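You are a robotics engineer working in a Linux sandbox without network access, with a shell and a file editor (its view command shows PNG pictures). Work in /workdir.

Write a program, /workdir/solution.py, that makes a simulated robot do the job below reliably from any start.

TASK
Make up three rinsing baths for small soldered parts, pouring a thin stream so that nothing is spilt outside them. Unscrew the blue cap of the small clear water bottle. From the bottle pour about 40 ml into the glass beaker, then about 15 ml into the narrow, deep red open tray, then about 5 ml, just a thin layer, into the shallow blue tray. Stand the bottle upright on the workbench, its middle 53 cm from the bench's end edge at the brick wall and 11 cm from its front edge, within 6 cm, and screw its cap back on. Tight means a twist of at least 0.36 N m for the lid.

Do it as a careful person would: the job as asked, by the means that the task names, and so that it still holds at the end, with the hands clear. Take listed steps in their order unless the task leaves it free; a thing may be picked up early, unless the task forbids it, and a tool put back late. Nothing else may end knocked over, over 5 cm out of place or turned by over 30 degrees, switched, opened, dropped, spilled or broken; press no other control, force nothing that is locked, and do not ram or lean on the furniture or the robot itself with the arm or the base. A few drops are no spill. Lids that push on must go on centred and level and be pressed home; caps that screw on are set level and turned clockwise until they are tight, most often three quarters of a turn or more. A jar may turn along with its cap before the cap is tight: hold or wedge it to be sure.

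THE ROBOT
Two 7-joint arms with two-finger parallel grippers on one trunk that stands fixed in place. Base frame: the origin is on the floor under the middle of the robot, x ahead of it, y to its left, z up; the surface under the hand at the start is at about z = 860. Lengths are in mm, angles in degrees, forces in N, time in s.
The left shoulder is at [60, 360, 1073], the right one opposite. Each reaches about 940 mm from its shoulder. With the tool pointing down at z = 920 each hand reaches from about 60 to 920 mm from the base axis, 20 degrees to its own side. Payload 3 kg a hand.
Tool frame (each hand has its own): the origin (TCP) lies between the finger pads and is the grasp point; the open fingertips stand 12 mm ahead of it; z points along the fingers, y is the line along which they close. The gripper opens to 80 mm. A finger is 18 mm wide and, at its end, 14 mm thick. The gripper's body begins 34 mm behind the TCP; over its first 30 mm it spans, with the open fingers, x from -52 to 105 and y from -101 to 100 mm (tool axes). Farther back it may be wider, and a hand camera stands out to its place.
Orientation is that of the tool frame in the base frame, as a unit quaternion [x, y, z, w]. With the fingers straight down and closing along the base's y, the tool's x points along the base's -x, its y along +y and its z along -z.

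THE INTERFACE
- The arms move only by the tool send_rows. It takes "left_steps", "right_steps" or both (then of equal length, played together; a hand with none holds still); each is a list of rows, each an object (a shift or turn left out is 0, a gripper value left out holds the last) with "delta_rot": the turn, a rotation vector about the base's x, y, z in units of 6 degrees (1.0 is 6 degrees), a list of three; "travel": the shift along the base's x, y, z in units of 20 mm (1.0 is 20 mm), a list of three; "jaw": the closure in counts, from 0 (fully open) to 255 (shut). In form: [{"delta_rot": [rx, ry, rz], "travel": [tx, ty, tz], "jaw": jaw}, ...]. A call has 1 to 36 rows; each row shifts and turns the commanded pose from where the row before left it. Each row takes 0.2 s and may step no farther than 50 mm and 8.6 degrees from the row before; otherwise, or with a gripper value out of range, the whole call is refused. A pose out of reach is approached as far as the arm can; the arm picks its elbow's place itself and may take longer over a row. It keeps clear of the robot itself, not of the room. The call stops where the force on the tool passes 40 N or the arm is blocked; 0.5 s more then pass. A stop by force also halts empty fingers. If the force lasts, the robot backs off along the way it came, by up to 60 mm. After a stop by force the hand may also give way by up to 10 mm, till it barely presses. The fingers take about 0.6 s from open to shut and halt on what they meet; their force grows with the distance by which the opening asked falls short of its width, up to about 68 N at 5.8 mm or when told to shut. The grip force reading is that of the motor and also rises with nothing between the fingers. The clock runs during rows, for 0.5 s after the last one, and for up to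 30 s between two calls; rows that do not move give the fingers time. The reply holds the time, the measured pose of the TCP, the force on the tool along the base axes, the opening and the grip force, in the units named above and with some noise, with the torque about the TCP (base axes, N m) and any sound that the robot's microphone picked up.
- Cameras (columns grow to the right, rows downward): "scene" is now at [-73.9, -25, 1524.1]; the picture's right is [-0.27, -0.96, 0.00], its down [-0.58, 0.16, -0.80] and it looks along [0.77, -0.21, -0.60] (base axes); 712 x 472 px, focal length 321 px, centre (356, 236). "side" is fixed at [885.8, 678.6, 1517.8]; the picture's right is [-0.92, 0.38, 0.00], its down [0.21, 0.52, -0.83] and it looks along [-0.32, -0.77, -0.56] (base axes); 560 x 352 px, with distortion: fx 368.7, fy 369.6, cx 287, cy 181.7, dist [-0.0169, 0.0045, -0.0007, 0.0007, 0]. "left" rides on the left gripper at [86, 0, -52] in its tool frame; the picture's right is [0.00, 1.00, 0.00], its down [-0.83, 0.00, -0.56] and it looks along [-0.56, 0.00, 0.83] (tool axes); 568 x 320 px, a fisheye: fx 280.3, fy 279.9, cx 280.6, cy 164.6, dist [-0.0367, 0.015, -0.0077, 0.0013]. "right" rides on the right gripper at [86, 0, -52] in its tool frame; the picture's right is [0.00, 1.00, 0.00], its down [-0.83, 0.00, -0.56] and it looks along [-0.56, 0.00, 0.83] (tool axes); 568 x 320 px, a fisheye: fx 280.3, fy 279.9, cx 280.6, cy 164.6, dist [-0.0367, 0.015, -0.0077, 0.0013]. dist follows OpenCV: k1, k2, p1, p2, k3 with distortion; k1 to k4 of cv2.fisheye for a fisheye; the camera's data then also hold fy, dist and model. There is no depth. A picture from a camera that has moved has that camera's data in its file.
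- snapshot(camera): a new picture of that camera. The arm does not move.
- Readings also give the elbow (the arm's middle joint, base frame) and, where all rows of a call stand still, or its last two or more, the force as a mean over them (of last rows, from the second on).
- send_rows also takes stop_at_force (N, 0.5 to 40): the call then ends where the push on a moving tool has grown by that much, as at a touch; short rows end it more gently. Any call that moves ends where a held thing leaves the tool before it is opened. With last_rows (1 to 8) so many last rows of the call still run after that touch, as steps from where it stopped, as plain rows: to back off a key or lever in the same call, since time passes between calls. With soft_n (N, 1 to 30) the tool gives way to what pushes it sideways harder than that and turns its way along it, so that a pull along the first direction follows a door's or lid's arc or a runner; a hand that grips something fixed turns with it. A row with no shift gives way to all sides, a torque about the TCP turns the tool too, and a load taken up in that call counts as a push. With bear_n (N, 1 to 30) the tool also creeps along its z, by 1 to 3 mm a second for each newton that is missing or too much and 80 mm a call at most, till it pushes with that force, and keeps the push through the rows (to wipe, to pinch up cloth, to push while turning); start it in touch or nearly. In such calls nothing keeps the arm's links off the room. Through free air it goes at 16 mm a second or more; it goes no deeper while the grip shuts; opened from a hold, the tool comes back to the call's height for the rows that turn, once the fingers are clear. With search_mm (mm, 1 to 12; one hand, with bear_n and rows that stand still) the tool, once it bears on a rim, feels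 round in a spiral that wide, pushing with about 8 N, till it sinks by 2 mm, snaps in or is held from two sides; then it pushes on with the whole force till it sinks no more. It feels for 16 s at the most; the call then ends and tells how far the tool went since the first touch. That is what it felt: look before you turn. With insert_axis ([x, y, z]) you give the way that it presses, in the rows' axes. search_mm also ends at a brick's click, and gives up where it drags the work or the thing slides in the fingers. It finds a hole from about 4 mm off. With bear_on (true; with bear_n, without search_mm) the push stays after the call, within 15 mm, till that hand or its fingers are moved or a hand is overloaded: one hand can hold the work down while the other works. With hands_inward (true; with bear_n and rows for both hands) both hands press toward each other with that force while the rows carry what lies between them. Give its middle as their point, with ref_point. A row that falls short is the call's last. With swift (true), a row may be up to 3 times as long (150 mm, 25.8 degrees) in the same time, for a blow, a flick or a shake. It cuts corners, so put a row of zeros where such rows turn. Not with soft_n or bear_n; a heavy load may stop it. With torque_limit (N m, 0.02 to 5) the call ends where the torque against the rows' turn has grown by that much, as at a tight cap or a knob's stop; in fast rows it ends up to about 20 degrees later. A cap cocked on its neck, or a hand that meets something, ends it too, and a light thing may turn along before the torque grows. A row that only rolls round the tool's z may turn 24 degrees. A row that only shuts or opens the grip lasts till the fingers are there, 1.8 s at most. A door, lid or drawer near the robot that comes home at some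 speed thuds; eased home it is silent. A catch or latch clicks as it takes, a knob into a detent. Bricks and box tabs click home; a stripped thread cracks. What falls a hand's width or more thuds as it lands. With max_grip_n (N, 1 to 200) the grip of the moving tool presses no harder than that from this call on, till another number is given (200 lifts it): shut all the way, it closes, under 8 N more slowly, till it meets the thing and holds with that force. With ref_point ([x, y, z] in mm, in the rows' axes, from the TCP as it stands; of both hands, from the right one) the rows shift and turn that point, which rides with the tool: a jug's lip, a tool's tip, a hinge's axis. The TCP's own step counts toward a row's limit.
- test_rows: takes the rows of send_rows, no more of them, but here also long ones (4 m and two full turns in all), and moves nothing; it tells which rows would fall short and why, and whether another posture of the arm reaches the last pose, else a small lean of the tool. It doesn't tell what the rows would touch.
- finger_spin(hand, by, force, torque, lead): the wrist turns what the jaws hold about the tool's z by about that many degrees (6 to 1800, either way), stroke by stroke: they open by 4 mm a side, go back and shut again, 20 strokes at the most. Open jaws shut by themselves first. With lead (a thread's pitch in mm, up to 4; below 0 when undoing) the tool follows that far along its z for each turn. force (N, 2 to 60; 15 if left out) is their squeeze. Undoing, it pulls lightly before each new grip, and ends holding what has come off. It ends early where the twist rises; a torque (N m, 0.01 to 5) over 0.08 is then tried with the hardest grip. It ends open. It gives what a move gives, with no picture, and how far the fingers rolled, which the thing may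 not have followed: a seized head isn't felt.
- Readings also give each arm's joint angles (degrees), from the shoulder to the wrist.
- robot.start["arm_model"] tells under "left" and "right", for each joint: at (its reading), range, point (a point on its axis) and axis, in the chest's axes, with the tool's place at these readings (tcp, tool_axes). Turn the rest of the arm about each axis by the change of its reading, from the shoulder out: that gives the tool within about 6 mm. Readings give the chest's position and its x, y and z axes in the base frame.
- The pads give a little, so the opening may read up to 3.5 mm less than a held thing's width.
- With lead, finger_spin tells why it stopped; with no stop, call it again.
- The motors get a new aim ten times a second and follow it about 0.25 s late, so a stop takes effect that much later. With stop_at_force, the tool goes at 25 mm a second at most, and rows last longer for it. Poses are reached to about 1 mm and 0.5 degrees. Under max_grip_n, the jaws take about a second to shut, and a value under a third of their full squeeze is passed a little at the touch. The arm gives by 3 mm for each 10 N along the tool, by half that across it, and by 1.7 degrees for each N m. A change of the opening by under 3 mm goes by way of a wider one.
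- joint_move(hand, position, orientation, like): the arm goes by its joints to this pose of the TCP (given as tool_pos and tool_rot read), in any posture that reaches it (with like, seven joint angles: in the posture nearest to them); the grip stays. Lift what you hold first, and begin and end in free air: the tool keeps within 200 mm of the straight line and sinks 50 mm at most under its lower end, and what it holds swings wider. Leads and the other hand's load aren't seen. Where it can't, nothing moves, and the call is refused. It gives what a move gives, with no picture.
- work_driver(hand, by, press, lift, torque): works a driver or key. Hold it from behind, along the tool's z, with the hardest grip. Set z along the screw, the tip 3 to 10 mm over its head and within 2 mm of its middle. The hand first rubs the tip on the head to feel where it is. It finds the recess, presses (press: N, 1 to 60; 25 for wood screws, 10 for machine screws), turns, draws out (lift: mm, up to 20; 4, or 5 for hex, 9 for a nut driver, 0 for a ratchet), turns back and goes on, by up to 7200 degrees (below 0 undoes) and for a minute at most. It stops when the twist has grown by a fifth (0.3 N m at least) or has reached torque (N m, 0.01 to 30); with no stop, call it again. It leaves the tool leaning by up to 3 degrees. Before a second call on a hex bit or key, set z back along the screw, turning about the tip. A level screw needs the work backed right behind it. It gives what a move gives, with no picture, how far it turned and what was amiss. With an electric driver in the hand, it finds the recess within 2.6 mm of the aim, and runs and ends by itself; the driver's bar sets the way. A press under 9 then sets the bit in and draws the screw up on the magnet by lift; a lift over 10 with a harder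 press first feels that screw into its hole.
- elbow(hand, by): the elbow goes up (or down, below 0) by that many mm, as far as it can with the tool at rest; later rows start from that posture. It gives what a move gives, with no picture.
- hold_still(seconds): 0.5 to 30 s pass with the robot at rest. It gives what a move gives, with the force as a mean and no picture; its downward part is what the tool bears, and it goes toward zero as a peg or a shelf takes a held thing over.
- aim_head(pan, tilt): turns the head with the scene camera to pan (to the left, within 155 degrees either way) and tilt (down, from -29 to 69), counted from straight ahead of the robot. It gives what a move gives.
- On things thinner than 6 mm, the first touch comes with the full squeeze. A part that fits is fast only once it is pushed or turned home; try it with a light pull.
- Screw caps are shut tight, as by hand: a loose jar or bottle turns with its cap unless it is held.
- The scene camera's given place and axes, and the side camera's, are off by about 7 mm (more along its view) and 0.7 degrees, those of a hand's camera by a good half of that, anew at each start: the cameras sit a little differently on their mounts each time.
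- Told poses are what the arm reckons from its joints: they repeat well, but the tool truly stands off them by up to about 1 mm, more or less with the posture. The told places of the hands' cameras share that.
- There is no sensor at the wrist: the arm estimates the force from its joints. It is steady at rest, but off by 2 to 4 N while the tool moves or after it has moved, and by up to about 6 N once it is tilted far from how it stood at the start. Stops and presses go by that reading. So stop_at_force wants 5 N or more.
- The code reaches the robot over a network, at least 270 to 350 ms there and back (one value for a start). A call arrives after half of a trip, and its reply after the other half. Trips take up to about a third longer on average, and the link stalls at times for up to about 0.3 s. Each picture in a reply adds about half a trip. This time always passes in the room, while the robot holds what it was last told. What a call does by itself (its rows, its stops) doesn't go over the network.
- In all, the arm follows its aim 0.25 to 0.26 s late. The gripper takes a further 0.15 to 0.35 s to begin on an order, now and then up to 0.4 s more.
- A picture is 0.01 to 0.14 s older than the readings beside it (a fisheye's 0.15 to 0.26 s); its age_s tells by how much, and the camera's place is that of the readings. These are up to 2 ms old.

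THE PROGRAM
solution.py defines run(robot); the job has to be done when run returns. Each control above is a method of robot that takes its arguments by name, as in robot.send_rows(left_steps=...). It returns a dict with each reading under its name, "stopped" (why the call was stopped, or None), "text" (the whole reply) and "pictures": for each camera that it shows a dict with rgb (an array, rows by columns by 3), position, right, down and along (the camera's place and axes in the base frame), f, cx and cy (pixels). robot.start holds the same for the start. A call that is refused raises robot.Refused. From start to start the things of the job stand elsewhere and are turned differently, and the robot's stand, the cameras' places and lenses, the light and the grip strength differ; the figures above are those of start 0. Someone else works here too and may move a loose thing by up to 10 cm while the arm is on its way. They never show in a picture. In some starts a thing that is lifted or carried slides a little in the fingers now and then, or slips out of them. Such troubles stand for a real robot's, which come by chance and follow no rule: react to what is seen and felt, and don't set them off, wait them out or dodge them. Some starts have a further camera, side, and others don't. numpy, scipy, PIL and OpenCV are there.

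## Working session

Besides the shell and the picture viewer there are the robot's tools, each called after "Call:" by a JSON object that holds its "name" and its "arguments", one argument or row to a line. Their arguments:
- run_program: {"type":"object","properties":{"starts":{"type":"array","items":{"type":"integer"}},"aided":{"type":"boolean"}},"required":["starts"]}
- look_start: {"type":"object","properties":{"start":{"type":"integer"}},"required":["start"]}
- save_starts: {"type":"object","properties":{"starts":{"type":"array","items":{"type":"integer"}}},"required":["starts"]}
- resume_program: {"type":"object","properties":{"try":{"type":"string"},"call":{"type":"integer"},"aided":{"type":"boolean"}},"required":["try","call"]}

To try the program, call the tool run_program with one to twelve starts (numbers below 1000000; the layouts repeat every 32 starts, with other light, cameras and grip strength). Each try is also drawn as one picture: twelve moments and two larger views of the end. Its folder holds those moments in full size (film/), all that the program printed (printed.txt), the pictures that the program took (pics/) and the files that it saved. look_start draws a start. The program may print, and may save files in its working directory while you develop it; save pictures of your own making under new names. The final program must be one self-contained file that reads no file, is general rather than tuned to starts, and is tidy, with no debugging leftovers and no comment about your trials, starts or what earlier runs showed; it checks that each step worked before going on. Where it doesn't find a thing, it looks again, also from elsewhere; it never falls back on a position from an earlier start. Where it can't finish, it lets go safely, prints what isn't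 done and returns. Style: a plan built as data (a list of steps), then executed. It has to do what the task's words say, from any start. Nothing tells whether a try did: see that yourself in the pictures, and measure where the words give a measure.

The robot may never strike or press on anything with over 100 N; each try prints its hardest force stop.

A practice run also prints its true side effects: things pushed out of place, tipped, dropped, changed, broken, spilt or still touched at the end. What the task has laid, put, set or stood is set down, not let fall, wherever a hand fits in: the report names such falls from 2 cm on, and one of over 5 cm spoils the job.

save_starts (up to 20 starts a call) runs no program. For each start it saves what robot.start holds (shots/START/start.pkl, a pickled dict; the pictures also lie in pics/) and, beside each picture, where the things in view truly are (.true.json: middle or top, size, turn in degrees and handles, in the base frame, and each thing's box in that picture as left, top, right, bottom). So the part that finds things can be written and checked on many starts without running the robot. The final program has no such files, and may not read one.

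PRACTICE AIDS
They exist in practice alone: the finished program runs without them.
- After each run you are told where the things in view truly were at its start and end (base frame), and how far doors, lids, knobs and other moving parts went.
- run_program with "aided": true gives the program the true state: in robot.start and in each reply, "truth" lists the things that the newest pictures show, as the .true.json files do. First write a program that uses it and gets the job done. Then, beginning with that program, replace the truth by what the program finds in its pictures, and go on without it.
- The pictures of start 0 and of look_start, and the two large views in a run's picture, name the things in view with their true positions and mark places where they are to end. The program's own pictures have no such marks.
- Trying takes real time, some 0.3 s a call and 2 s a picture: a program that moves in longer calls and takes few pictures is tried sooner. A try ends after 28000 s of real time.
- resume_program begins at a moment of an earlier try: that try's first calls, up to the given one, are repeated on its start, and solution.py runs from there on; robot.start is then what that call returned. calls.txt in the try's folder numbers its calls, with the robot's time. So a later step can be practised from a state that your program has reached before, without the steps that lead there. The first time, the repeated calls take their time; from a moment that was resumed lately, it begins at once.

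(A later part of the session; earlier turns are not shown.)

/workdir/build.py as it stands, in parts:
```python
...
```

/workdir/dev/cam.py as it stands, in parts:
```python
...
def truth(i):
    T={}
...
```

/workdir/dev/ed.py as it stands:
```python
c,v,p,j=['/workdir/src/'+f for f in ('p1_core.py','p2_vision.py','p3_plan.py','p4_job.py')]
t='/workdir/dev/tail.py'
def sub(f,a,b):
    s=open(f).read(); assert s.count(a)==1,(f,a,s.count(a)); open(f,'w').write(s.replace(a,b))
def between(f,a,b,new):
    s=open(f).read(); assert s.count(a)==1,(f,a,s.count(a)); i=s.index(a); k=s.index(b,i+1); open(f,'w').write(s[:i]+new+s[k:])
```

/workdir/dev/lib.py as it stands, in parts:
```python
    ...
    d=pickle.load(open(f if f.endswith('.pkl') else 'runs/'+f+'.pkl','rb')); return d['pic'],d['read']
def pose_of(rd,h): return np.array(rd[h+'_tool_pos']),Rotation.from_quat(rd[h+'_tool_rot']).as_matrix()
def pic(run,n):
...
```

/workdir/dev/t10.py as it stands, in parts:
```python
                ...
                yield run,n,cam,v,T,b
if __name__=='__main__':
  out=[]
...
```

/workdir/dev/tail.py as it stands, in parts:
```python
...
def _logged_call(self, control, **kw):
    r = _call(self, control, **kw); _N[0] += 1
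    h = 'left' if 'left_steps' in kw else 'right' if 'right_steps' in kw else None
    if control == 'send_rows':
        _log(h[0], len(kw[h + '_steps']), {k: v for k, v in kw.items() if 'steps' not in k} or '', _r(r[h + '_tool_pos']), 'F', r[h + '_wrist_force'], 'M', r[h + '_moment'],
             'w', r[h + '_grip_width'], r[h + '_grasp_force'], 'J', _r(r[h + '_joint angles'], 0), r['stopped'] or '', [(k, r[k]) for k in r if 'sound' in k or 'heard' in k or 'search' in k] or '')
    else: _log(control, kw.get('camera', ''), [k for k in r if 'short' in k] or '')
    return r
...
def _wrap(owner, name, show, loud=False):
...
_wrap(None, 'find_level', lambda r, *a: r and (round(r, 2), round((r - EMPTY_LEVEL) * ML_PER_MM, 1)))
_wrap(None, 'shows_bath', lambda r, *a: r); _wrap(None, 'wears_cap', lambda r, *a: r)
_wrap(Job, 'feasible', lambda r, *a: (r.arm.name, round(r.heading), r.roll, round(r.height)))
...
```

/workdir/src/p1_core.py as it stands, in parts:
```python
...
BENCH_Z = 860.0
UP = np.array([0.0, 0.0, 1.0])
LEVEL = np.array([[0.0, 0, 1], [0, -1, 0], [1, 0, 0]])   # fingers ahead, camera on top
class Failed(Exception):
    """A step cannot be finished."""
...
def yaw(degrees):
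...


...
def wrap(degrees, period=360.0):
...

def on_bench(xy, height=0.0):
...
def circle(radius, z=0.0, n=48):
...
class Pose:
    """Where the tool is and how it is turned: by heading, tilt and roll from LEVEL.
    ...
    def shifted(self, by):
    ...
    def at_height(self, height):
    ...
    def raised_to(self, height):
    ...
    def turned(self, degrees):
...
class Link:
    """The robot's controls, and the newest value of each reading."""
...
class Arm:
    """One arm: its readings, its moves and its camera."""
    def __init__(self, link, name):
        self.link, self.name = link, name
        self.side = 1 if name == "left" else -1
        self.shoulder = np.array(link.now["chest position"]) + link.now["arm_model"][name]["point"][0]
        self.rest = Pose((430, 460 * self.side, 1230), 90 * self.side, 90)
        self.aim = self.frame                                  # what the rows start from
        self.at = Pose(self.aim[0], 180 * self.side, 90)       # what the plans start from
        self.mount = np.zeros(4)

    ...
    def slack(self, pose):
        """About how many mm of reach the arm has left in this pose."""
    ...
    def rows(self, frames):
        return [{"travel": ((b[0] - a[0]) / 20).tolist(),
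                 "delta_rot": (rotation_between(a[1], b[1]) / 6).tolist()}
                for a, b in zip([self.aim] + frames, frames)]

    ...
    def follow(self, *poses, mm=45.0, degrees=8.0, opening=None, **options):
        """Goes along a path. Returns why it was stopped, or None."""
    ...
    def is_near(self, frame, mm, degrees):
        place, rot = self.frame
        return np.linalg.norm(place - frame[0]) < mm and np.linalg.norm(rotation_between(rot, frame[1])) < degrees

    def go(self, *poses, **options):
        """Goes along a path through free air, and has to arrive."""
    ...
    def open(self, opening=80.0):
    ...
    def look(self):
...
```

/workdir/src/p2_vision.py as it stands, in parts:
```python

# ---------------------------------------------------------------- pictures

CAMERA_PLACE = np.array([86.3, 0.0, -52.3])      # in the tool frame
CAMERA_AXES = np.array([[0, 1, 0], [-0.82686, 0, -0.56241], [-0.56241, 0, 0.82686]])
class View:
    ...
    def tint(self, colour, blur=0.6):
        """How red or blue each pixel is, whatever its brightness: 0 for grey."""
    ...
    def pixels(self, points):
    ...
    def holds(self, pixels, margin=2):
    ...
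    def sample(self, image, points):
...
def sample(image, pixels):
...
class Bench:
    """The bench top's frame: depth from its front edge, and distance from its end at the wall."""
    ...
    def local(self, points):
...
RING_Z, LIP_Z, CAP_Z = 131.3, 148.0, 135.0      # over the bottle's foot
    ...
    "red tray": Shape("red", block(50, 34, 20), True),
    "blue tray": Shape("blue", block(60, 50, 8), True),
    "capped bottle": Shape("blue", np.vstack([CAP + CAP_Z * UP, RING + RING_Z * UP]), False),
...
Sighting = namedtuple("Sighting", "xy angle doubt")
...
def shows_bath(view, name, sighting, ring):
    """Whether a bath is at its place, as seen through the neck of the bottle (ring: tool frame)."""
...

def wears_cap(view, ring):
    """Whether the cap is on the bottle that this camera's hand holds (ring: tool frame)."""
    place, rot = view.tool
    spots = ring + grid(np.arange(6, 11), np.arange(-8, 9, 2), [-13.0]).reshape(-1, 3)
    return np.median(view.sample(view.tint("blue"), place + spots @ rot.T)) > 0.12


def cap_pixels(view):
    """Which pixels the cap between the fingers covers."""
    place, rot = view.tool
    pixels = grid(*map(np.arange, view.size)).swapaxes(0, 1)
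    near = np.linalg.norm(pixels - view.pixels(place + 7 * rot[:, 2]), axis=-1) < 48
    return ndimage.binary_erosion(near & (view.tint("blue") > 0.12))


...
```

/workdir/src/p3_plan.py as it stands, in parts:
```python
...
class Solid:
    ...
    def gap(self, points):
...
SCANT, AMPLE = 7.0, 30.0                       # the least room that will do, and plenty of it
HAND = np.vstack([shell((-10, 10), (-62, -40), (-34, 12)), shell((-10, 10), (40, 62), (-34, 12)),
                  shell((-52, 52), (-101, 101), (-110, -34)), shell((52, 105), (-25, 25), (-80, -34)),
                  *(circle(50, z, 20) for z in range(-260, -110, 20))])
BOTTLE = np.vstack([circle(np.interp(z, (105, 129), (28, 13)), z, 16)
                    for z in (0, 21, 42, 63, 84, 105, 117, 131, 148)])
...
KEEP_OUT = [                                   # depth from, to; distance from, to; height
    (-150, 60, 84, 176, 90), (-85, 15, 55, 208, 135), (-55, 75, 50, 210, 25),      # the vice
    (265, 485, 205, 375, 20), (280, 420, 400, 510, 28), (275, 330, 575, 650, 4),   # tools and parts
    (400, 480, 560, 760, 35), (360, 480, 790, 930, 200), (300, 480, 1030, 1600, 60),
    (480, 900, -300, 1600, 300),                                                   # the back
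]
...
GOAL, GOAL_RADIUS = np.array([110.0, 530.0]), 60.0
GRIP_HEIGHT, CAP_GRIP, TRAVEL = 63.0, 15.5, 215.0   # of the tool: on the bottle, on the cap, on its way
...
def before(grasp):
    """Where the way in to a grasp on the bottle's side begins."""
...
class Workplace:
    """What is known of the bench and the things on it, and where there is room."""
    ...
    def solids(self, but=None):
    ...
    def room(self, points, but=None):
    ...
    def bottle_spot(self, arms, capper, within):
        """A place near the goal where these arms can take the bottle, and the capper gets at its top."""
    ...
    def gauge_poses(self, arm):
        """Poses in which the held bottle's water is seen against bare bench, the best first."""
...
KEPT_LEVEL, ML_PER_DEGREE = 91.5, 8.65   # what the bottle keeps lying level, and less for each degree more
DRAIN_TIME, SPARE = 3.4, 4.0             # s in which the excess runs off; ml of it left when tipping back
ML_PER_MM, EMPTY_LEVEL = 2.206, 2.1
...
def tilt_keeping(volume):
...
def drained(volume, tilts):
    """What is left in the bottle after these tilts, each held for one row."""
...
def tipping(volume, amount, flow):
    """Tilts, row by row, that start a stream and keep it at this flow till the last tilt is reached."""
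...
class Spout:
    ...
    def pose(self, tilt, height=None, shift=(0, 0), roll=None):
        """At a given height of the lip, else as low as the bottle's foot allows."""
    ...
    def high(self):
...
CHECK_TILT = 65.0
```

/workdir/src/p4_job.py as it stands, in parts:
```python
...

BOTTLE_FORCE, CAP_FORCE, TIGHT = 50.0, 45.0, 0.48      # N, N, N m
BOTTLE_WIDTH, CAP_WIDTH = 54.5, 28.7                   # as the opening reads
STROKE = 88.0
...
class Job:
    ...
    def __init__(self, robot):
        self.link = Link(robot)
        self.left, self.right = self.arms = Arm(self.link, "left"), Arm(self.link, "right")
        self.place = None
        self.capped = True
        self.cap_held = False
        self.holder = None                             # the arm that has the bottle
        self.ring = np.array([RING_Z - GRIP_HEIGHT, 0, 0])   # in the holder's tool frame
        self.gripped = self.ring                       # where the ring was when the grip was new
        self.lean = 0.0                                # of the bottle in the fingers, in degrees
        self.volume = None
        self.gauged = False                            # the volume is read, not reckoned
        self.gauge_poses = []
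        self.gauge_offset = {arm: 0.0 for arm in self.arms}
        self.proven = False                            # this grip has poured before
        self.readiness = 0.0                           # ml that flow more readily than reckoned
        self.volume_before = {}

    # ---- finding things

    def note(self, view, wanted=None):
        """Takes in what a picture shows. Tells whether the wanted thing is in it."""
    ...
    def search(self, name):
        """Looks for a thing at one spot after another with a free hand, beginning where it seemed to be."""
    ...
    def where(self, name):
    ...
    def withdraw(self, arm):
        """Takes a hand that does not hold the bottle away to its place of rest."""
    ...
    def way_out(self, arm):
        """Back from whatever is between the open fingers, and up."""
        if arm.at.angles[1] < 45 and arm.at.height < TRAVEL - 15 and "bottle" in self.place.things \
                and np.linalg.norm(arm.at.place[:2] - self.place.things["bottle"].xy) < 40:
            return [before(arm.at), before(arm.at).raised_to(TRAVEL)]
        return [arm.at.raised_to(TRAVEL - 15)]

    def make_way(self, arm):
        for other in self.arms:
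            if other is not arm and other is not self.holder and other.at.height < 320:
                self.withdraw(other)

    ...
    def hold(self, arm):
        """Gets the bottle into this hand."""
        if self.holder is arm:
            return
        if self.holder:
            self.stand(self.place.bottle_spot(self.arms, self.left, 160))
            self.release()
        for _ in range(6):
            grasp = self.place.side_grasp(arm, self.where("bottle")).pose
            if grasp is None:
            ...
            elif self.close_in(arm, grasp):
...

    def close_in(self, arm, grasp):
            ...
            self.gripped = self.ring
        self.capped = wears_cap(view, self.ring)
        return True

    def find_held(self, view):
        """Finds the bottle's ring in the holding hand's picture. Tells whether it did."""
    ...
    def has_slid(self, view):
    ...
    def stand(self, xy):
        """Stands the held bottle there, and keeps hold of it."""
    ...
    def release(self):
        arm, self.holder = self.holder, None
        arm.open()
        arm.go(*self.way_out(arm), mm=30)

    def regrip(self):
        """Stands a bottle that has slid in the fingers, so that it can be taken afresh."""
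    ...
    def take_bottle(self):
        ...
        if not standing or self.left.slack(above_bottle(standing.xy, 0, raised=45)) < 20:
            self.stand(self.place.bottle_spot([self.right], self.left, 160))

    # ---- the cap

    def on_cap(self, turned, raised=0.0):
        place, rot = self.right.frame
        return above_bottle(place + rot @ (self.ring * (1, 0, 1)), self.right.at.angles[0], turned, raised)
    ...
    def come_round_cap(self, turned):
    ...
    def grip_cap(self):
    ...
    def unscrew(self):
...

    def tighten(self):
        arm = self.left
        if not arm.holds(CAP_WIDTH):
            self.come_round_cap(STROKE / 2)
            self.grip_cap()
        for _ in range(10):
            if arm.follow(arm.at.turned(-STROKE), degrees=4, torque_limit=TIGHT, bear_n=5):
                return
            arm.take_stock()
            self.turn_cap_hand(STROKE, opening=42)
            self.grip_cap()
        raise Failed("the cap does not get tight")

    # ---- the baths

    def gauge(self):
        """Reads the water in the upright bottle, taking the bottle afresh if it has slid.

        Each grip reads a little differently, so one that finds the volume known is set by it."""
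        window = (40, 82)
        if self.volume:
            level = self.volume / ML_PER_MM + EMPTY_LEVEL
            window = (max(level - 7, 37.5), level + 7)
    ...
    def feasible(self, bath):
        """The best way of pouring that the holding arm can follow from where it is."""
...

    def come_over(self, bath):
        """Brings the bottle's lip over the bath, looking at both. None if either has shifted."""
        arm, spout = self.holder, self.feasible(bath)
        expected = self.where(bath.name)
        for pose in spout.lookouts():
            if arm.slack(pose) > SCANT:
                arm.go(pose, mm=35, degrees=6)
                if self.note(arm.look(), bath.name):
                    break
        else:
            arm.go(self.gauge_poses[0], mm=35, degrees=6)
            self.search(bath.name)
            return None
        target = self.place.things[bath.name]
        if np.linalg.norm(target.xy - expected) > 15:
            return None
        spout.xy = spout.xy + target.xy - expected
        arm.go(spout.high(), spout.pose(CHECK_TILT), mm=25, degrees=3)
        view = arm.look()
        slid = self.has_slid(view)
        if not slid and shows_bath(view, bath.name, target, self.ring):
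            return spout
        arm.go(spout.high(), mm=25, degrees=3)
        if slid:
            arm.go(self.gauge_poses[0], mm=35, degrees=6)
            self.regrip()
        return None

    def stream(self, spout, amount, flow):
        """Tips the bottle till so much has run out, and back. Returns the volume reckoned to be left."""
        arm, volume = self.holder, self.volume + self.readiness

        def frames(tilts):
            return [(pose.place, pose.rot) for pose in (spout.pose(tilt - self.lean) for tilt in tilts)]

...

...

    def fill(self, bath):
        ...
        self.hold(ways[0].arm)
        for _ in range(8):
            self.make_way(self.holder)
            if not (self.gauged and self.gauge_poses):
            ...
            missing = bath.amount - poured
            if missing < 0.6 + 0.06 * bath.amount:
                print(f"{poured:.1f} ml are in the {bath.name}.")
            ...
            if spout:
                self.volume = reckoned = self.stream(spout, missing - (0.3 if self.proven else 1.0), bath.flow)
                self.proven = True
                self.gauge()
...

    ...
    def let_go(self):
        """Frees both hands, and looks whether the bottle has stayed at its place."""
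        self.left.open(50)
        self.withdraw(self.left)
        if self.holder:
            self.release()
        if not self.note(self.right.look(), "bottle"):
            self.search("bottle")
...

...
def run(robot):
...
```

```bash
cd /workdir && python3 - <<'E'
exec(open('dev/ed.py').read())
between(v,'def wears_cap','def cap_pixels','''def shows_cap(view, ring, over):
    """Whether the held bottle's cap is seen so many mm over its ring (tool frame)."""
    place, rot = view.tool
    spots = circle(14.8, over) @ LEVEL
    spots = ring + spots[spots[:, 2] < -12]
    return np.median(view.sample(view.tint("blue"), place + spots @ rot.T)) > 0.12


''')
sub(t,"_wrap(None, 'wears_cap', lambda r, *a: r)","_wrap(None, 'shows_cap', lambda r, *a: r)")
sub(j,'self.capped = wears_cap(view, self.ring)','self.capped = shows_cap(view, self.ring, 10)')
sub(j,'BOTTLE_FORCE, CAP_FORCE, TIGHT = 50.0, 45.0, 0.48      # N, N, N m\n','''BOTTLE_FORCE, CAP_FORCE = 50.0, 55.0
TIGHT = 0.7                                            # N m, with the wrist's own friction
''')
between(j,'    def tighten(self):','    # ---- the baths','''    def tighten(self):
        """Turns the cap till the twist rises, and looks whether it has come all the way down."""
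        arm = self.left
        if not arm.holds(CAP_WIDTH):
            self.come_round_cap(STROKE / 2)
        for _ in range(10):
            self.grip_cap()
            start = arm.at
            stopped = arm.follow(start.turned(-STROKE).shifted(-2.5 * UP), degrees=4, torque_limit=TIGHT)
            if stopped:
                break
            arm.go(start.at_height(CAP_Z + CAP_GRIP + 2), degrees=16, swift=True, opening=42)
        arm.open(42)
        self.withdraw(arm)
        if "torque" not in (stopped or ""):
            raise Failed("the cap does not get tight")
        view = self.right.look()
        if self.find_held(view) and not shows_cap(view, self.ring, 5.8):
            self.unscrew()
            raise Failed("the cap has stuck on its way down")

''')
sub(j,'''        self.left.open(50)
        self.withdraw(self.left)
        if self.holder:
            self.release()
        if not self.note(self.right.look(), "bottle"):''','''        self.release()
        if not self.note(self.right.look(), "bottle"):''')
sub(j,'"""Frees both hands, and looks whether','"""Lets go of the bottle, and looks whether')
sub(j,'''        arm, self.holder = self.holder, None
        arm.open()
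''','''        arm, self.holder = self.holder, None
        arm.open(62)
        arm.open()
''')
sub(j,'''            self.stand(self.place.bottle_spot([self.right], self.left, 160))

''','''            self.stand(self.place.bottle_spot([self.right], self.left, 160))
            if self.has_slid(self.right.look()):
                self.release()
                self.hold(self.right)

''')
between(j,'''        if arm.at.angles[1] < 45 and arm.at.height < TRAVEL - 15 and''','''    def make_way''','''        at, bottle = arm.at, self.place.things.get("bottle")
        beside = bottle and np.linalg.norm(at.place[:2] - bottle.xy) < 40
        if beside and at.angles[1] < 45 and at.height < TRAVEL - 15:
            return [before(at), before(at).raised_to(TRAVEL)]
        return [at.raised_to(TRAVEL - 15)]

''')
sub(c,'''            self.aim = self.frame
            self.go(pose, mm=8, degrees=3)''','''            place, rot = self.frame
            self.aim = (pose.place + 0.75 * (place - pose.place), rot)
            self.go(pose, mm=8, degrees=3)''')
E
grep -n "way_out\|arm.go(" src/p4_job.py | cut -c1-170
```

```text
73:                arm.go(*self.way_out(arm), pose)
89:            arm.go(Pose(place, 180 * arm.side, 90))
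125:            arm.go(*self.way_out(arm), arm.rest)
127:    def way_out(self, arm):
160:        path = self.way_out(arm)
162:            arm.go(*path, before(grasp).at_height(height), opening=80 if arm.opening < 78 else None)
172:        arm.go(grasp.backed(12), mm=20)
175:            arm.go(*self.way_out(arm))
219:        arm.go(arm.at.raised_to(TRAVEL), grasp.at_height(TRAVEL))
221:        arm.go(grasp.at_height(RING_Z - self.ring[0] + room), mm=30)
230:        arm.go(*self.way_out(arm), mm=30)
248:            arm.go(*self.way_out(arm), pose.raised_to(TRAVEL - 15), pose.shifted(50 * UP), opening=60)
253:                arm.go(pose.shifted(25 * UP), pose, mm=15)
265:        arm.go(arm.at.shifted(rise * UP), mm=20)
269:        arm.go(end.shifted(rise * UP), end.shifted(16 * UP), mm=20)
321:                arm.go(arm.at.shifted(36 * UP), mm=15)
325:                arm.go(seated, mm=3)
334:            arm.go(arm.at.raised_to(TRAVEL - 15), pose.at_height(TRAVEL - 15), pose.shifted(14 * UP))
339:            arm.go(arm.at.shifted(70 * UP), opening=50)
351:        arm.go(arm.at.raised_to(TRAVEL - 15))
370:        arm.go(pose, mm=10)
392:            arm.go(start.at_height(CAP_Z + CAP_GRIP + 2), degrees=16, swift=True, opening=42)
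416:            arm.go(self.gauge_poses[0], degrees=6)
467:                arm.go(pose, mm=35, degrees=6)
471:            arm.go(self.gauge_poses[0], mm=35, degrees=6)
478:        arm.go(spout.high(), spout.pose(CHECK_TILT), mm=25, degrees=3)
483:        arm.go(spout.high(), mm=25, degrees=3)
485:            arm.go(self.gauge_poses[0], mm=35, degrees=6)
502:        arm.go(*(spout.pose(tilt) for tilt in np.linspace(CHECK_TILT, tilts[0] - self.lean, 8)),
515:        arm.go(spout.pose(CHECK_TILT), spout.high(), mm=25, degrees=3)
593:                arm.go(tipped_back, tipped_back.raised_to(TRAVEL), self.place.gauge_poses(arm)[0], mm=30)
```

```bash
cd /workdir && python3 - <<'E'
exec(open('dev/ed.py').read())
sub(j,'''                arm.open()
                self.withdraw(arm)
        arm = self.holder''','''                arm.open(min(arm.opening + 14, 80))
                self.withdraw(arm)
        arm = self.holder''')
between(j,'    def come_over(self, bath):','    def stream(','''    def come_over(self, bath):
        """Brings the bottle's lip over the bath, looking at both. None if either has shifted.

        A bath that the bottle hides at the last look has to be seen at its place from three sides."""
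        arm, spout = self.holder, self.feasible(bath)
        expected, lookouts, hidden = self.where(bath.name), spout.lookouts(), self.hidden[bath.name]
        for pose in lookouts[hidden:] + lookouts[:hidden]:
            if arm.slack(pose) > SCANT:
                arm.go(pose, mm=35, degrees=6)
                if self.note(arm.look(), bath.name):
                    break
        else:
            arm.go(self.gauge_poses[0], mm=35, degrees=6)
            self.search(bath.name)
            return None
        target = self.place.things[bath.name]
        if np.linalg.norm(target.xy - expected) > 12:
            self.hidden[bath.name] = 0
            return None
        spout.xy = spout.xy + target.xy - expected
        arm.go(spout.high(), spout.pose(CHECK_TILT), mm=25, degrees=3)
        view = arm.look()
        slid = self.has_slid(view)
        if not slid and (shows_bath(view, bath.name, target, self.ring) or hidden == 2):
            return spout
        arm.go(spout.high(), mm=25, degrees=3)
        if slid:
            arm.go(self.gauge_poses[0], mm=35, degrees=6)
            self.regrip()
        else:
            self.hidden[bath.name] += 1
        return None

''')
sub(j,'''        self.volume_before = {}
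''','''        self.volume_before = {}
        self.hidden = Counter()                        # how often the bottle has hidden a bath
''')
sub(j,'if missing < 0.6 + 0.06 * bath.amount:','if missing < 0.55 + 0.04 * bath.amount:')
sub(j,'''                self.volume = reckoned = self.stream(spout, missing - (0.3 if self.proven else 1.0), bath.flow)
''','''                caution = 0.2 if self.proven else max(3 - 0.1 * bath.amount, 0.5)
                self.volume = reckoned = self.stream(spout, max(missing - caution, 0.6), bath.flow)
''')
sub(j,'''        for _ in range(8):
            self.make_way(self.holder)''','''        for _ in range(10):
            self.make_way(self.holder)''')
E
python3 - <<'E'
exec(open('/workdir/dev/lib.py').read())
for v,a,f in ((150,40,4.5),(153,42,4.5),(110,15,3),(95,5,2),(95,1,2)):
    T=tipping(v,a,f); print(len(T),np.round(T[0],1),np.round(T[-1],1), round(v-drained(v,T),1))
E
python3 build.py dev 0-10 a=5
```

```text
42 80.7 88.3 30.2
44 80.4 88.2 32.0
23 85.4 90.1 9.5
14 87.1 90.6 2.9
8 87.1 90.2 0.5
```

Call:
{"name": "run_program", "arguments": {
  "starts": [50,63]
}}

```text
start 50: the program crashed; ended at 7 s after 4 calls; force stops 0; side effects: none; picture: runs/023_start50/film.png
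truly, at the start (base frame, mm): water bottle middle [661.0, -304.0, 934.0], turned 5.0 degrees; lab beaker middle [751.0, -229.0, 907.0], turned -97.0 degrees; small red tray middle [756.0, 151.0, 870.0], turned -10.0 degrees; blue load tray middle [776.0, 2.0, 864.0], turned 79.0 degrees; workbench right end top [780.0, -220.0, 860.0], turned -90.0 degrees; lid middle [661.0, -304.0, 1003.0], turned 5.0 degrees; vice jaw middle [545.0, -420.0, 930.0], slid to 0.0 (shut 0.0, open 80.0); vice screw bar middle [470.0, -420.0, 906.0], turned to 0.0 degrees (shut 0.0, open 200.0)
truly, at the end (base frame, mm): water bottle middle [661.0, -304.0, 934.0], turned 5.0 degrees; lab beaker middle [751.0, -229.0, 907.0], turned -97.0 degrees; small red tray middle [756.0, 151.0, 870.0], turned -10.0 degrees; blue load tray middle [776.0, 2.0, 864.0], turned 79.0 degrees; workbench right end top [780.0, -220.0, 860.0], turned -90.0 degrees; lid middle [661.0, -304.0, 1003.0], turned 5.0 degrees; vice jaw middle [545.0, -420.0, 930.0], slid to 0.0 (shut 0.0, open 80.0); vice screw bar middle [470.0, -420.0, 906.0], turned to 0.0 degrees (shut 0.0, open 200.0); brass wire coil middle [880.0, 44.0, 862.0], turned 130.0 degrees; copper wire coil middle [903.0, 82.0, 862.0], turned 90.0 degrees; steel rule middle [973.0, 233.0, 860.0], turned -77.0 degrees; connector box middle [952.0, 341.0, 880.0], turned -85.0 degrees; crane boom middle [1020.0, 296.0, 952.0], turned to -0.0 degrees (shut 0.0, open 360.0)
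truly, parts that move: vice jaw slides from 0 (shut) to 80 (open) mm: 0 at the start, 0 to 0 on the way, 0 at the end; vice screw bar turns from 0 (shut) to 200 (open) degrees: 0 at the start, 0 to 0 on the way, 0 at the end; crane boom turns from 0 (shut) to 360 (open) degrees: -0 at the start, -0 to -0 on the way, -0 at the end
0:0/0s end 4/6s real 13s
Traceback (most recent call last):
  File "solution.py", line 1692, in run
    try: _run(robot)
         ~~~~^^^^^^^
  File "solution.py", line 1598, in run
    if attempt(step.words, step.action, job, *step.arguments):
       ~~~~~~~^^^^^^^^^^^^^^^^^^^^^^^^^^^^^^^^^^^^^^^^^^^^^^^
  File "solution.py", line 1586, in attempt
    action(*arguments)
    ~~~~~~^^^^^^^^^^^^
  File "solution.py", line 1688, in action
    step.action(job, *a)
    ~~~~~~~~~~~^^^^^^^^^
  File "solution.py", line 1065, in survey
    self.make_way(arm)
    ~~~~~~~~~~~~~^^^^^
  File "solution.py", line 1099, in make_way
    self.withdraw(other)
    ~~~~~~~~~~~~~^^^^^^^
  File "solution.py", line 1086, in withdraw
    arm.go(*self.way_out(arm), arm.rest)
            ~~~~~~~~~~~~^^^^^
  File "solution.py", line 1090, in way_out
    at, bottle = arm.at, self.place.things.get("bottle")
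                         ^^^^^^^^^^^^^^^^^
AttributeError: 'NoneType' object has no attribute 'things'

start 63: the program crashed; ended at 7 s after 4 calls; force stops 0; side effects: none; picture: runs/023_start63/film.png
truly, at the start (base frame, mm): water bottle middle [756.0, -113.0, 934.0], turned -88.0 degrees; lab beaker middle [701.0, -374.0, 907.0], turned -11.0 degrees; small red tray middle [887.0, 229.0, 870.0], turned -150.0 degrees; blue load tray middle [777.0, 34.0, 864.0], turned -23.0 degrees; workbench right end top [780.0, -170.0, 860.0], turned -90.0 degrees; vice jaw middle [544.0, -370.0, 930.0], slid to 0.0 (shut 0.0, open 80.0); lid middle [756.0, -113.0, 1003.0], turned -88.0 degrees; vice screw bar middle [470.0, -370.0, 906.0], turned to 0.0 degrees (shut 0.0, open 200.0)
truly, at the end (base frame, mm): water bottle middle [756.0, -113.0, 934.0], turned -88.0 degrees; lab beaker middle [701.0, -374.0, 907.0], turned -11.0 degrees; small red tray middle [887.0, 229.0, 870.0], turned -150.0 degrees; blue load tray middle [777.0, 34.0, 864.0], turned -23.0 degrees; workbench right end top [780.0, -170.0, 860.0], turned -90.0 degrees; vice jaw middle [544.0, -370.0, 930.0], slid to 0.0 (shut 0.0, open 80.0); lid middle [756.0, -113.0, 1003.0], turned -88.0 degrees; brass wire coil middle [880.0, 94.0, 862.0], turned 130.0 degrees; copper wire coil middle [903.0, 132.0, 862.0], turned 90.0 degrees; vice screw bar middle [470.0, -370.0, 906.0], turned to 0.0 degrees (shut 0.0, open 200.0); connector box middle [952.0, 391.0, 880.0], turned -85.0 degrees; solder coil middle [973.0, 395.0, 917.0], turned -118.0 degrees; steel rule middle [973.0, 283.0, 860.0], turned -77.0 degrees; crane boom middle [1020.0, 346.0, 952.0], turned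 to -0.0 degrees (shut 0.0, open 360.0)
truly, parts that move: vice jaw slides from 0 (shut) to 80 (open) mm: 0 at the start, 0 to 0 on the way, 0 at the end; vice screw bar turns from 0 (shut) to 200 (open) degrees: 0 at the start, 0 to 0 on the way, 0 at the end; crane boom turns from 0 (shut) to 360 (open) degrees: -0 at the start, -0 to -0 on the way, -0 at the end
0:0/0s end 4/6s real 13s
Traceback (most recent call last):
  File "solution.py", line 1692, in run
    try: _run(robot)
         ~~~~^^^^^^^
  File "solution.py", line 1598, in run
    if attempt(step.words, step.action, job, *step.arguments):
       ~~~~~~~^^^^^^^^^^^^^^^^^^^^^^^^^^^^^^^^^^^^^^^^^^^^^^^
  File "solution.py", line 1586, in attempt
    action(*arguments)
    ~~~~~~^^^^^^^^^^^^
  File "solution.py", line 1688, in action
    step.action(job, *a)
    ~~~~~~~~~~~^^^^^^^^^
  File "solution.py", line 1065, in survey
    self.make_way(arm)
    ~~~~~~~~~~~~~^^^^^
  File "solution.py", line 1099, in make_way
    self.withdraw(other)
    ~~~~~~~~~~~~~^^^^^^^
  File "solution.py", line 1086, in withdraw
    arm.go(*self.way_out(arm), arm.rest)
            ~~~~~~~~~~~~^^^^^
  File "solution.py", line 1090, in way_out
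    at, bottle = arm.at, self.place.things.get("bottle")
                         ^^^^^^^^^^^^^^^^^
AttributeError: 'NoneType' object has no attribute 'things'
```

```bash
cd /workdir && python3 - <<'E'
exec(open('dev/ed.py').read())
between(j,'''        at, bottle = arm.at, self.place.things.get("bottle")''','''        return [at.raised_to(TRAVEL - 15)]''','''        at = arm.at
        if at.angles[1] < 45 and at.height < TRAVEL - 15:
            bottle = self.place.things.get("bottle")
            if bottle and np.linalg.norm(at.place[:2] - bottle.xy) < 40:
                return [before(at), before(at).raised_to(TRAVEL)]
''')
E
cat > dev/mock.py <<'E'
"""Kinematic stand-in for the robot with truth-based vision: python3 dev/mock.py LAYOUTS [trouble seed]"""
exec(open('/workdir/dev/lib.py').read())
from scipy.spatial import cKDTree
class Refused(Exception): pass
RGB=np.zeros((320,568,3),np.uint8); RGB[...,2]=200
class Mock:
    Refused=Refused
    def __init__(s,i,seed=None,verbose=False):
        s.start=start(i); T=truth(i); s.t=0; s.n=0; s.verbose=verbose; s.warn={}; s.rng=np.random.default_rng(seed); s.trouble=seed is not None
        W=T['workbench right end']['top']; s.bench=Bench((W[0]-190,W[1]-330),0)
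        s.th={n:[np.array(T[k]['centre'][:2],float),T[k]['yaw']] for n,k in (('beaker','lab beaker'),('red tray','small red tray'),('blue tray','blue load tray'))}
        s.body={'bottle':[on_bench(T['water bottle']['centre']),np.eye(3)],'cap':None}; s.screw=300.0; s.vol=150.; s.got=Counter()
        s.pose={h:list(pose_of(s.start,h)) for h in ('left','right')}; s.w={'left':80.,'right':80.}; s.held={'left':None,'right':None}
        s.moves=list(s.rng.integers(10,130,2)) if s.trouble else []; s.slips=2 if s.trouble else 0; s.events=[]
    def cap(s):
        b=s.body['bottle']; return s.body['cap'][0] if s.body['cap'] else b[0]+b[1][:,2]*(CAP_Z+3*(300-s.screw)/360)
    def ring(s): b=s.body['bottle']; return b[0]+b[1][:,2]*RING_Z
    def reply(s,stopped=None):
        s.n+=1; s.t+=0.9; r=dict(time_s=s.t,stopped=stopped)
        for h,(p,R) in s.pose.items():
            r.update({h+'_tool_pos':p.tolist(),h+'_tool_rot':Rotation.from_matrix(R).as_quat().tolist(),h+'_grip_width':s.w[h],h+'_grasp_force':40. if s.held[h] else 0.})
        return r
    def say(s,k,v=0):
        if k not in s.warn or v<s.warn[k][0]: s.warn[k]=(round(float(v)),s.n)
    def move_thing(s):
        free=list(s.th)+[k for k in ('bottle','cap') if s.body[k] and not any(x and (x[0]==k or k=='bottle' and x[0]=='screw') for x in s.held.values())]
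        k=min(free,key=lambda k:min(np.linalg.norm(p[:2]-s.xy(k)) for p,_ in s.pose.values())+s.rng.uniform(0,150))
        for _ in range(200):
            d=yaw(s.rng.uniform(0,360))[:2,0]*s.rng.uniform(40,100); xy=s.xy(k)+d; l=s.bench.local(xy)
            pts=on_bench(xy)+BOTTLE
            if l[0]>50 and l[1]>50 and s.place().room(pts,k)>15 and all(np.linalg.norm(p[:2]-xy)>130 or p[2]>1070 for p,_ in s.pose.values()):
                if k in s.th: s.th[k][0]=xy
                else: s.body[k][0]=s.body[k][0]+(*d,0)
                s.events.append('%d moved %s'%(s.n,k)); return
    def xy(s,k): return s.th[k][0] if k in s.th else s.body[k][0][:2]
    def place(s):
        w=Workplace(s.bench); w.things={k:Sighting(v[0],v[1],0) for k,v in s.th.items()}
        for k in ('bottle','cap'):
            if s.body[k] and not any(x and x[0]==k for x in s.held.values()): w.things[k]=Sighting(s.body[k][0][:2],0,0)
        return w
    def jaw(s,h,w):
        p,R=s.pose[h]
        if w>=s.w[h]:
            x=s.held[h]; s.held[h]=None; s.w[h]=w
            if x and x[0]!='screw': s.drop(x[0])
            return
        if s.held[h]: return
        b=s.body['bottle']; k=None
        if R[2,2]>-0.7 and np.linalg.norm((b[0]-p)[:2])<12 and p[2]-b[0][2]<110: k,width='bottle',54.5
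        if R[2,2]<-0.7 and np.linalg.norm(s.cap()+(0,0,15)-p)<9:
            k,width=('cap' if s.body['cap'] else 'screw' if any(s.held.values()) else 'bottle'),28.7
        elif R[2,2]<-0.7 and np.linalg.norm(b[0]+(0,0,148)-p)<9: k,width='bottle',26.
        if k and w<width:
            s.w[h]=width; s.held[h]=(k,) if k=='screw' else (k,(s.body[k][0]-p)@R,R.T@s.body[k][1],p[2])
        else: s.w[h]=w
    def drop(s,k):
        b=s.body[k]
        if b[0][2]-BENCH_Z>8: s.say('dropped '+k,-(b[0][2]-BENCH_Z))
        s.body[k]=[on_bench(b[0]),np.eye(3)]
    def check(s,h):
        p,R=s.pose[h]; x=s.held[h]; o='left' if h=='right' else 'right'
        arm=ARMS[h]; P=Pose(p,0,0); P.__dict__['rot']=R
        if arm.slack(P)<0: s.say('reach '+h,arm.slack(P))
        def pts(h):
            q=HAND.copy(); f=(q[:,2]>-34); q[f,1]-=np.sign(q[f,1])*(40-s.w[h]/2); return s.pose[h][0]+q@s.pose[h][1].T
        mine=pts(h); w=s.place()
        if mine[:,2].min()<BENCH_Z-1: s.say('bench '+h,mine[:,2].min()-BENCH_Z)
        d=cKDTree(pts(o)).query(mine)[0].min()
        if d<12: s.say('hands',d)
        if x and x[0]=='bottle': b=s.body['bottle']; mine=np.vstack([mine,b[0]+BOTTLE@b[1].T])
        if s.held[o] and s.held[o][0]=='bottle' and np.linalg.norm((s.body['bottle'][0]-p)[:2])>15:
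            b=s.body['bottle']; d=cKDTree(b[0]+BOTTLE@b[1].T).query(mine)[0].min()
            if d<12: s.say('held bottle',d)
        for n,sol in zip(['fixed%d'%i for i in range(len(KEEP_OUT))]+list(w.things),w.solids()):
            if n in('bottle','cap') and np.linalg.norm(sol.xy-p[:2])<14: continue
            g=sol.gap(mine)
            if g<4: s.say('%s hits %s'%(h,n),g)
    def send_rows(s,left_steps=None,right_steps=None,stop_at_force=None,torque_limit=None,swift=False,**kw):
        h='left' if left_steps else 'right'; rows=left_steps or right_steps; stopped=None
        if not 1<=len(rows)<=36: raise Refused('rows %d'%len(rows))
        for r in rows:
            if np.linalg.norm(r.get('travel',0))*20>50*(1+2*swift) or np.linalg.norm(r.get('delta_rot',0))*6>8.6*(1+2*swift): raise Refused('long row %s'%r)
        if s.moves and s.n>=min(s.moves) and sum(np.linalg.norm(r.get('travel',0)) for r in rows)>5: s.moves.remove(min(s.moves)); s.move_thing()
        for r in rows:
            s.t+=0.2
            if 'jaw' in r: s.jaw(h,80*(1-r['jaw']/255))
            for _ in range(2):
                d=np.array(r.get('travel',(0,0,0)))*10; a=np.array(r.get('delta_rot',(0,0,0)))*3; x=s.held[h]
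                p,R=s.pose[h][0]+d,Rotation.from_rotvec(a,degrees=True).as_matrix()@s.pose[h][1]
                if x and x[0]=='screw':
                    s.screw=max(s.screw-a[2],0)
                    if s.screw>300: s.screw=300; stopped=torque_limit and 'the torque grew'
                    if d[2]>0.1 and stop_at_force:
                        if s.screw>0: stopped='force'
                        else: s.body['cap']=[s.cap(),np.eye(3)]; s.held[h]=('cap',(s.cap()-s.pose[h][0])@R,R.T,-1e3)
                elif x:
                    b=[p+R@x[1],R@x[2]]
                    if x[0]=='cap' and d[2]<0 and np.linalg.norm((b[0]-s.ring())[:2])<4 and b[0][2]<BENCH_Z+CAP_Z+3:
                        s.body['cap']=None; s.screw=0; s.held[h]=('screw',); stopped='force'
                    elif b[0][2]<BENCH_Z-1 and d[2]<0:
                        stopped='force'
                        if not stop_at_force: s.say('rammed bench')
                    else:
                        s.body[x[0]]=b
                        if s.slips and 0<p[2]-x[3]<25 and d[2]>0 and s.rng.random()<0.12:
                            s.slips-=1
                            if s.rng.random()<0.5: s.events.append('%d lost %s'%(s.n,x[0])); s.body[x[0]]=[on_bench(b[0]),np.eye(3)]; s.held[h]=None; s.w[h]=0
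                            else: s.events.append('%d slid %s'%(s.n,x[0])); s.held[h]=(x[0],x[1]-R[2]*min(p[2]-x[3],s.rng.uniform(4,14)),x[2],-1e3)
                if stopped: break
                s.pose[h]=[p,R]; s.check(h); s.flow(0.1)
            if stopped: break
        s.flow(0.45); s.flow(0.45)
        if s.verbose: print(s.n,h,len(rows),np.round(s.pose[h][0]),round(s.w[h]),stopped or '')
        return s.reply(stopped)
    def flow(s,dt):
        b=s.body['bottle']; tilt=math.degrees(math.acos(min(b[1][2,2],1))); q=max(tilt-tilt_keeping(s.vol),0)*ML_PER_DEGREE*-math.expm1(-dt/DRAIN_TIME)
        if q:
            lip=b[0]+LIP_Z*b[1][:,2]; k=min(s.th,key=lambda k:np.linalg.norm(s.th[k][0]-lip[:2]))
            s.vol-=q; s.got[k if np.linalg.norm(s.th[k][0]-lip[:2])<16 else 'SPILT']+=q
    def test_rows(s,**kw): return s.reply()
    def hold_still(s,seconds): s.t+=seconds; return s.reply()
    def snapshot(s,camera):
        p,R=s.pose[camera]; A=CAMERA_AXES@R.T
        return dict(s.reply(),pictures={camera:dict(s.start['pictures'][camera],rgb=RGB,position=p+R@CAMERA_PLACE,right=A[0],down=A[1],along=A[2])})
find_mount=lambda *a: np.zeros(4)
find_bench=lambda views: M.bench
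def find_thing(view,name,bench,zone):
    if name=='cap' and not M.body['cap']: return None
    p=on_bench(M.xy(name),{'bottle':135,'beaker':95}.get(name,8)); way=p-view.place; d=np.linalg.norm(way)
    if not view.holds(view.pixels(p+circle(25,n=8))).all() or way[2]/d>-0.15: return None
    return Sighting(p[:2],wrap(M.th[name][1],180) if name in M.th else 0.0,(d/280+0.4)*d/-way[2])
def find_ring(view,near,axis,spread,standing=False): return M.ring() if np.abs(M.ring()-near).max()<spread+1 else None
shows_bath=lambda view,name,seen,ring: np.linalg.norm(seen.xy-M.xy(name))<7
shows_cap=lambda view,ring,over: not M.body['cap']
cap_pixels=lambda view: np.eye(320,568,dtype=bool)
find_level=lambda view,ring,axis,lo,hi: M.vol/ML_PER_MM+EMPTY_LEVEL
if __name__=='__main__':
    import io,contextlib,time,traceback
    L=[i for r in sys.argv[1].split(',') for i in range(int(r.split('-')[0]),int(r.split('-')[-1])+1)]
    for i in L:
        M=Mock(i,int(sys.argv[2])*100+i if len(sys.argv)>2 and sys.argv[2]!='-' else None,len(sys.argv)>3); l=Link(M); ARMS={h:Arm(l,h) for h in ('left','right')}
        out=io.StringIO(); t0=time.time()
        try:
            with contextlib.redirect_stdout(sys.stdout if M.verbose else out): run(M)
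        except Exception: traceback.print_exc()
        lines=[x for x in out.getvalue().splitlines() if ' ml are' not in x]
        print(i,'%d calls %ds cpu %d'%(M.n,M.t,time.time()-t0),{k:round(float(v),1) for k,v in M.got.items()},'goal %d screw %d'%(np.linalg.norm(M.bench.local(M.xy('bottle'))-GOAL),M.screw),M.events or '',M.warn or '',lines,flush=True)
E
(python3 dev/mock.py 0-15 > v/m1.txt 2>&1 &) ; python3 dev/mock.py 16-31 > v/m2.txt 2>&1; sleep 20; cat v/m1.txt v/m2.txt
```

```text
0 170 calls 381s cpu 6 {'beaker': 39.4, 'red tray': 15.1, 'blue tray': 4.9} goal 21 screw 300  {'hands': (2, 159)} ['Done.']
1 166 calls 368s cpu 5 {'beaker': 39.4, 'red tray': 15.1, 'blue tray': 4.9} goal 19 screw 300  {'hands': (2, 155)} ['Done.']
2 166 calls 365s cpu 5 {'beaker': 39.4, 'red tray': 15.1, 'blue tray': 4.9} goal 34 screw 300  {'hands': (2, 155)} ['Done.']
3 233 calls 492s cpu 5 {'beaker': 39.4, 'red tray': 15.1, 'blue tray': 4.9} goal 0 screw 300  {'hands': (2, 222)} ['Could not unscrew the cap: the cap does not come off.', 'Done.']
4 160 calls 359s cpu 4 {'beaker': 39.4, 'red tray': 15.1, 'blue tray': 4.9} goal 0 screw 300  {'hands': (2, 149)} ['Done.']
5 131 calls 296s cpu 3 {'beaker': 39.4, 'red tray': 14.7, 'blue tray': 4.9} goal 0 screw 300  {'hands': (2, 120)} ['Done.']
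6 166 calls 371s cpu 4 {'beaker': 39.4, 'red tray': 15.1, 'blue tray': 4.9} goal 19 screw 300  {'hands': (2, 155)} ['Done.']
7 125 calls 282s cpu 3 {'beaker': 39.4, 'red tray': 14.7, 'blue tray': 4.9} goal 0 screw 300  {'hands': (2, 114)} ['Done.']
8 125 calls 283s cpu 3 {'beaker': 39.4, 'red tray': 14.7, 'blue tray': 4.9} goal 0 screw 300  {'hands': (2, 114)} ['Done.']
9 160 calls 357s cpu 3 {'beaker': 39.4, 'red tray': 15.1, 'blue tray': 4.9} goal 0 screw 300  {'hands': (2, 149)} ['Done.']
10 166 calls 368s cpu 4 {'beaker': 39.4, 'red tray': 15.1, 'blue tray': 4.9} goal 0 screw 300  {'hands': (2, 155)} ['Done.']
11 166 calls 365s cpu 3 {'beaker': 39.4, 'red tray': 15.1, 'blue tray': 4.9} goal 0 screw 300  {'hands': (2, 155)} ['Done.']
12 272 calls 563s cpu 5 {'beaker': 39.4, 'red tray': 15.1, 'blue tray': 4.9} goal 19 screw 300  {'hands': (2, 261)} ['Could not unscrew the cap: the cap does not come off.', 'Done.']
13 166 calls 367s cpu 4 {'beaker': 39.4, 'red tray': 15.1, 'blue tray': 4.9} goal 0 screw 300  {'hands': (2, 155)} ['Done.']
14 166 calls 366s cpu 4 {'beaker': 39.4, 'red tray': 15.1, 'blue tray': 4.9} goal 9 screw 300  {'hands': (2, 155)} ['Done.']
15 239 calls 504s cpu 5 {'beaker': 39.4, 'red tray': 15.1, 'blue tray': 4.9} goal 19 screw 300  {'hands': (2, 228)} ['Could not unscrew the cap: the cap does not come off.', 'Done.']
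16 166 calls 372s cpu 4 {'beaker': 39.4, 'red tray': 15.1, 'blue tray': 4.9} goal 0 screw 300  {'hands': (2, 155)} ['Done.']
17 131 calls 292s cpu 3 {'beaker': 39.4, 'red tray': 14.7, 'blue tray': 4.9} goal 0 screw 300  {'hands': (2, 120)} ['Done.']
18 133 calls 300s cpu 3 {'beaker': 39.4, 'red tray': 14.7, 'blue tray': 4.9} goal 13 screw 300  {'hands': (2, 122)} ['Done.']
19 133 calls 300s cpu 4 {'beaker': 39.4, 'red tray': 14.7, 'blue tray': 4.9} goal 0 screw 300  {'hands': (2, 122)} ['Done.']
20 160 calls 360s cpu 4 {'beaker': 39.4, 'red tray': 15.1, 'blue tray': 4.9} goal 0 screw 300  {'hands': (2, 149)} ['Done.']
21 166 calls 367s cpu 4 {'beaker': 39.4, 'red tray': 15.1, 'blue tray': 4.9} goal 0 screw 300  {'hands': (2, 155)} ['Done.']
22 160 calls 358s cpu 4 {'beaker': 39.4, 'red tray': 15.1, 'blue tray': 4.9} goal 0 screw 300  {'hands': (2, 149)} ['Done.']
23 166 calls 368s cpu 3 {'beaker': 39.4, 'red tray': 15.1, 'blue tray': 4.9} goal 0 screw 300  {'hands': (2, 155)} ['Done.']
24 160 calls 357s cpu 4 {'beaker': 39.4, 'red tray': 15.1, 'blue tray': 4.9} goal 0 screw 300  {'hands': (2, 149)} ['Done.']
25 199 calls 425s cpu 4 {'beaker': 39.4, 'red tray': 15.1, 'blue tray': 4.9} goal 0 screw 300  {'hands': (2, 188)} ['Done.']
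26 131 calls 292s cpu 3 {'beaker': 39.4, 'red tray': 14.7, 'blue tray': 4.9} goal 0 screw 300  {'hands': (2, 120)} ['Done.']
27 166 calls 369s cpu 4 {'beaker': 39.4, 'red tray': 15.1, 'blue tray': 4.9} goal 0 screw 300  {'hands': (2, 155)} ['Done.']
28 160 calls 356s cpu 4 {'beaker': 39.4, 'red tray': 15.1, 'blue tray': 4.9} goal 0 screw 300  {'hands': (2, 149)} ['Done.']
29 131 calls 292s cpu 3 {'beaker': 39.4, 'red tray': 14.7, 'blue tray': 4.9} goal 33 screw 300  {'hands': (2, 120)} ['Done.']
30 131 calls 294s cpu 4 {'beaker': 39.4, 'red tray': 14.7, 'blue tray': 4.9} goal 18 screw 300  {'hands': (2, 120)} ['Done.']
31 166 calls 369s cpu 4 {'beaker': 39.4, 'red tray': 15.1, 'blue tray': 4.9} goal 19 screw 300  {'hands': (2, 155)} ['Done.']
```

```bash
cd /workdir && python3 dev/mock.py 3 - v | sed -n 8,50p
```

```text
13 right 7 [681.  36. 923.] 80 
15 right 4 [690.  36. 923.] 80 
16 right 1 [692.  36. 923.] 80 
17 right 1 [692.  36. 923.] 54 
19 left 15 [ 693.   36. 1055.] 44 
20 left 6 [ 693.   36. 1010.] 44 
21 left 1 [ 693.   36. 1010.] 29 
22 left 8 [ 693.   36. 1010.] 29 
23 left 9 [ 693.   36. 1010.] 42 
24 left 1 [ 693.   36. 1010.] 29 
25 left 8 [ 693.   36. 1010.] 29 
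26 left 9 [ 693.   36. 1010.] 42 
27 left 1 [ 693.   36. 1010.] 29 
28 left 8 [ 693.   36. 1010.] 29 
29 left 9 [ 693.   36. 1010.] 42 
30 left 1 [ 693.   36. 1010.] 29 
31 left 8 [ 693.   36. 1010.] 29 
32 left 6 [ 693.   36. 1010.] 29 force
33 left 1 [ 693.   36. 1010.] 29 
34 left 9 [ 693.   36. 1010.] 42 
35 left 1 [ 693.   36. 1010.] 29 
36 left 8 [ 693.   36. 1010.] 29 
37 left 6 [ 693.   36. 1010.] 29 force
38 left 1 [ 693.   36. 1010.] 29 
39 left 9 [ 693.   36. 1010.] 42 
40 left 1 [ 693.   36. 1010.] 29 
41 left 8 [ 693.   36. 1010.] 29 
42 left 6 [ 693.   36. 1010.] 29 force
43 left 1 [ 693.   36. 1010.] 29 
44 left 9 [ 693.   36. 1010.] 42 
45 left 1 [ 693.   36. 1010.] 29 
46 left 8 [ 693.   36. 1010.] 29 
47 left 6 [ 693.   36. 1010.] 29 force
48 left 1 [ 693.   36. 1010.] 29 
49 left 9 [ 693.   36. 1010.] 42 
50 left 1 [ 693.   36. 1010.] 29 
51 left 8 [ 693.   36. 1010.] 29 
52 left 6 [ 693.   36. 1010.] 29 force
53 left 1 [ 693.   36. 1010.] 29 
54 left 9 [ 693.   36. 1010.] 42 
55 left 1 [ 693.   36. 1010.] 29 
56 left 8 [ 693.   36. 1010.] 29 
57 left 6 [ 693.   36. 1010.] 29 force
```

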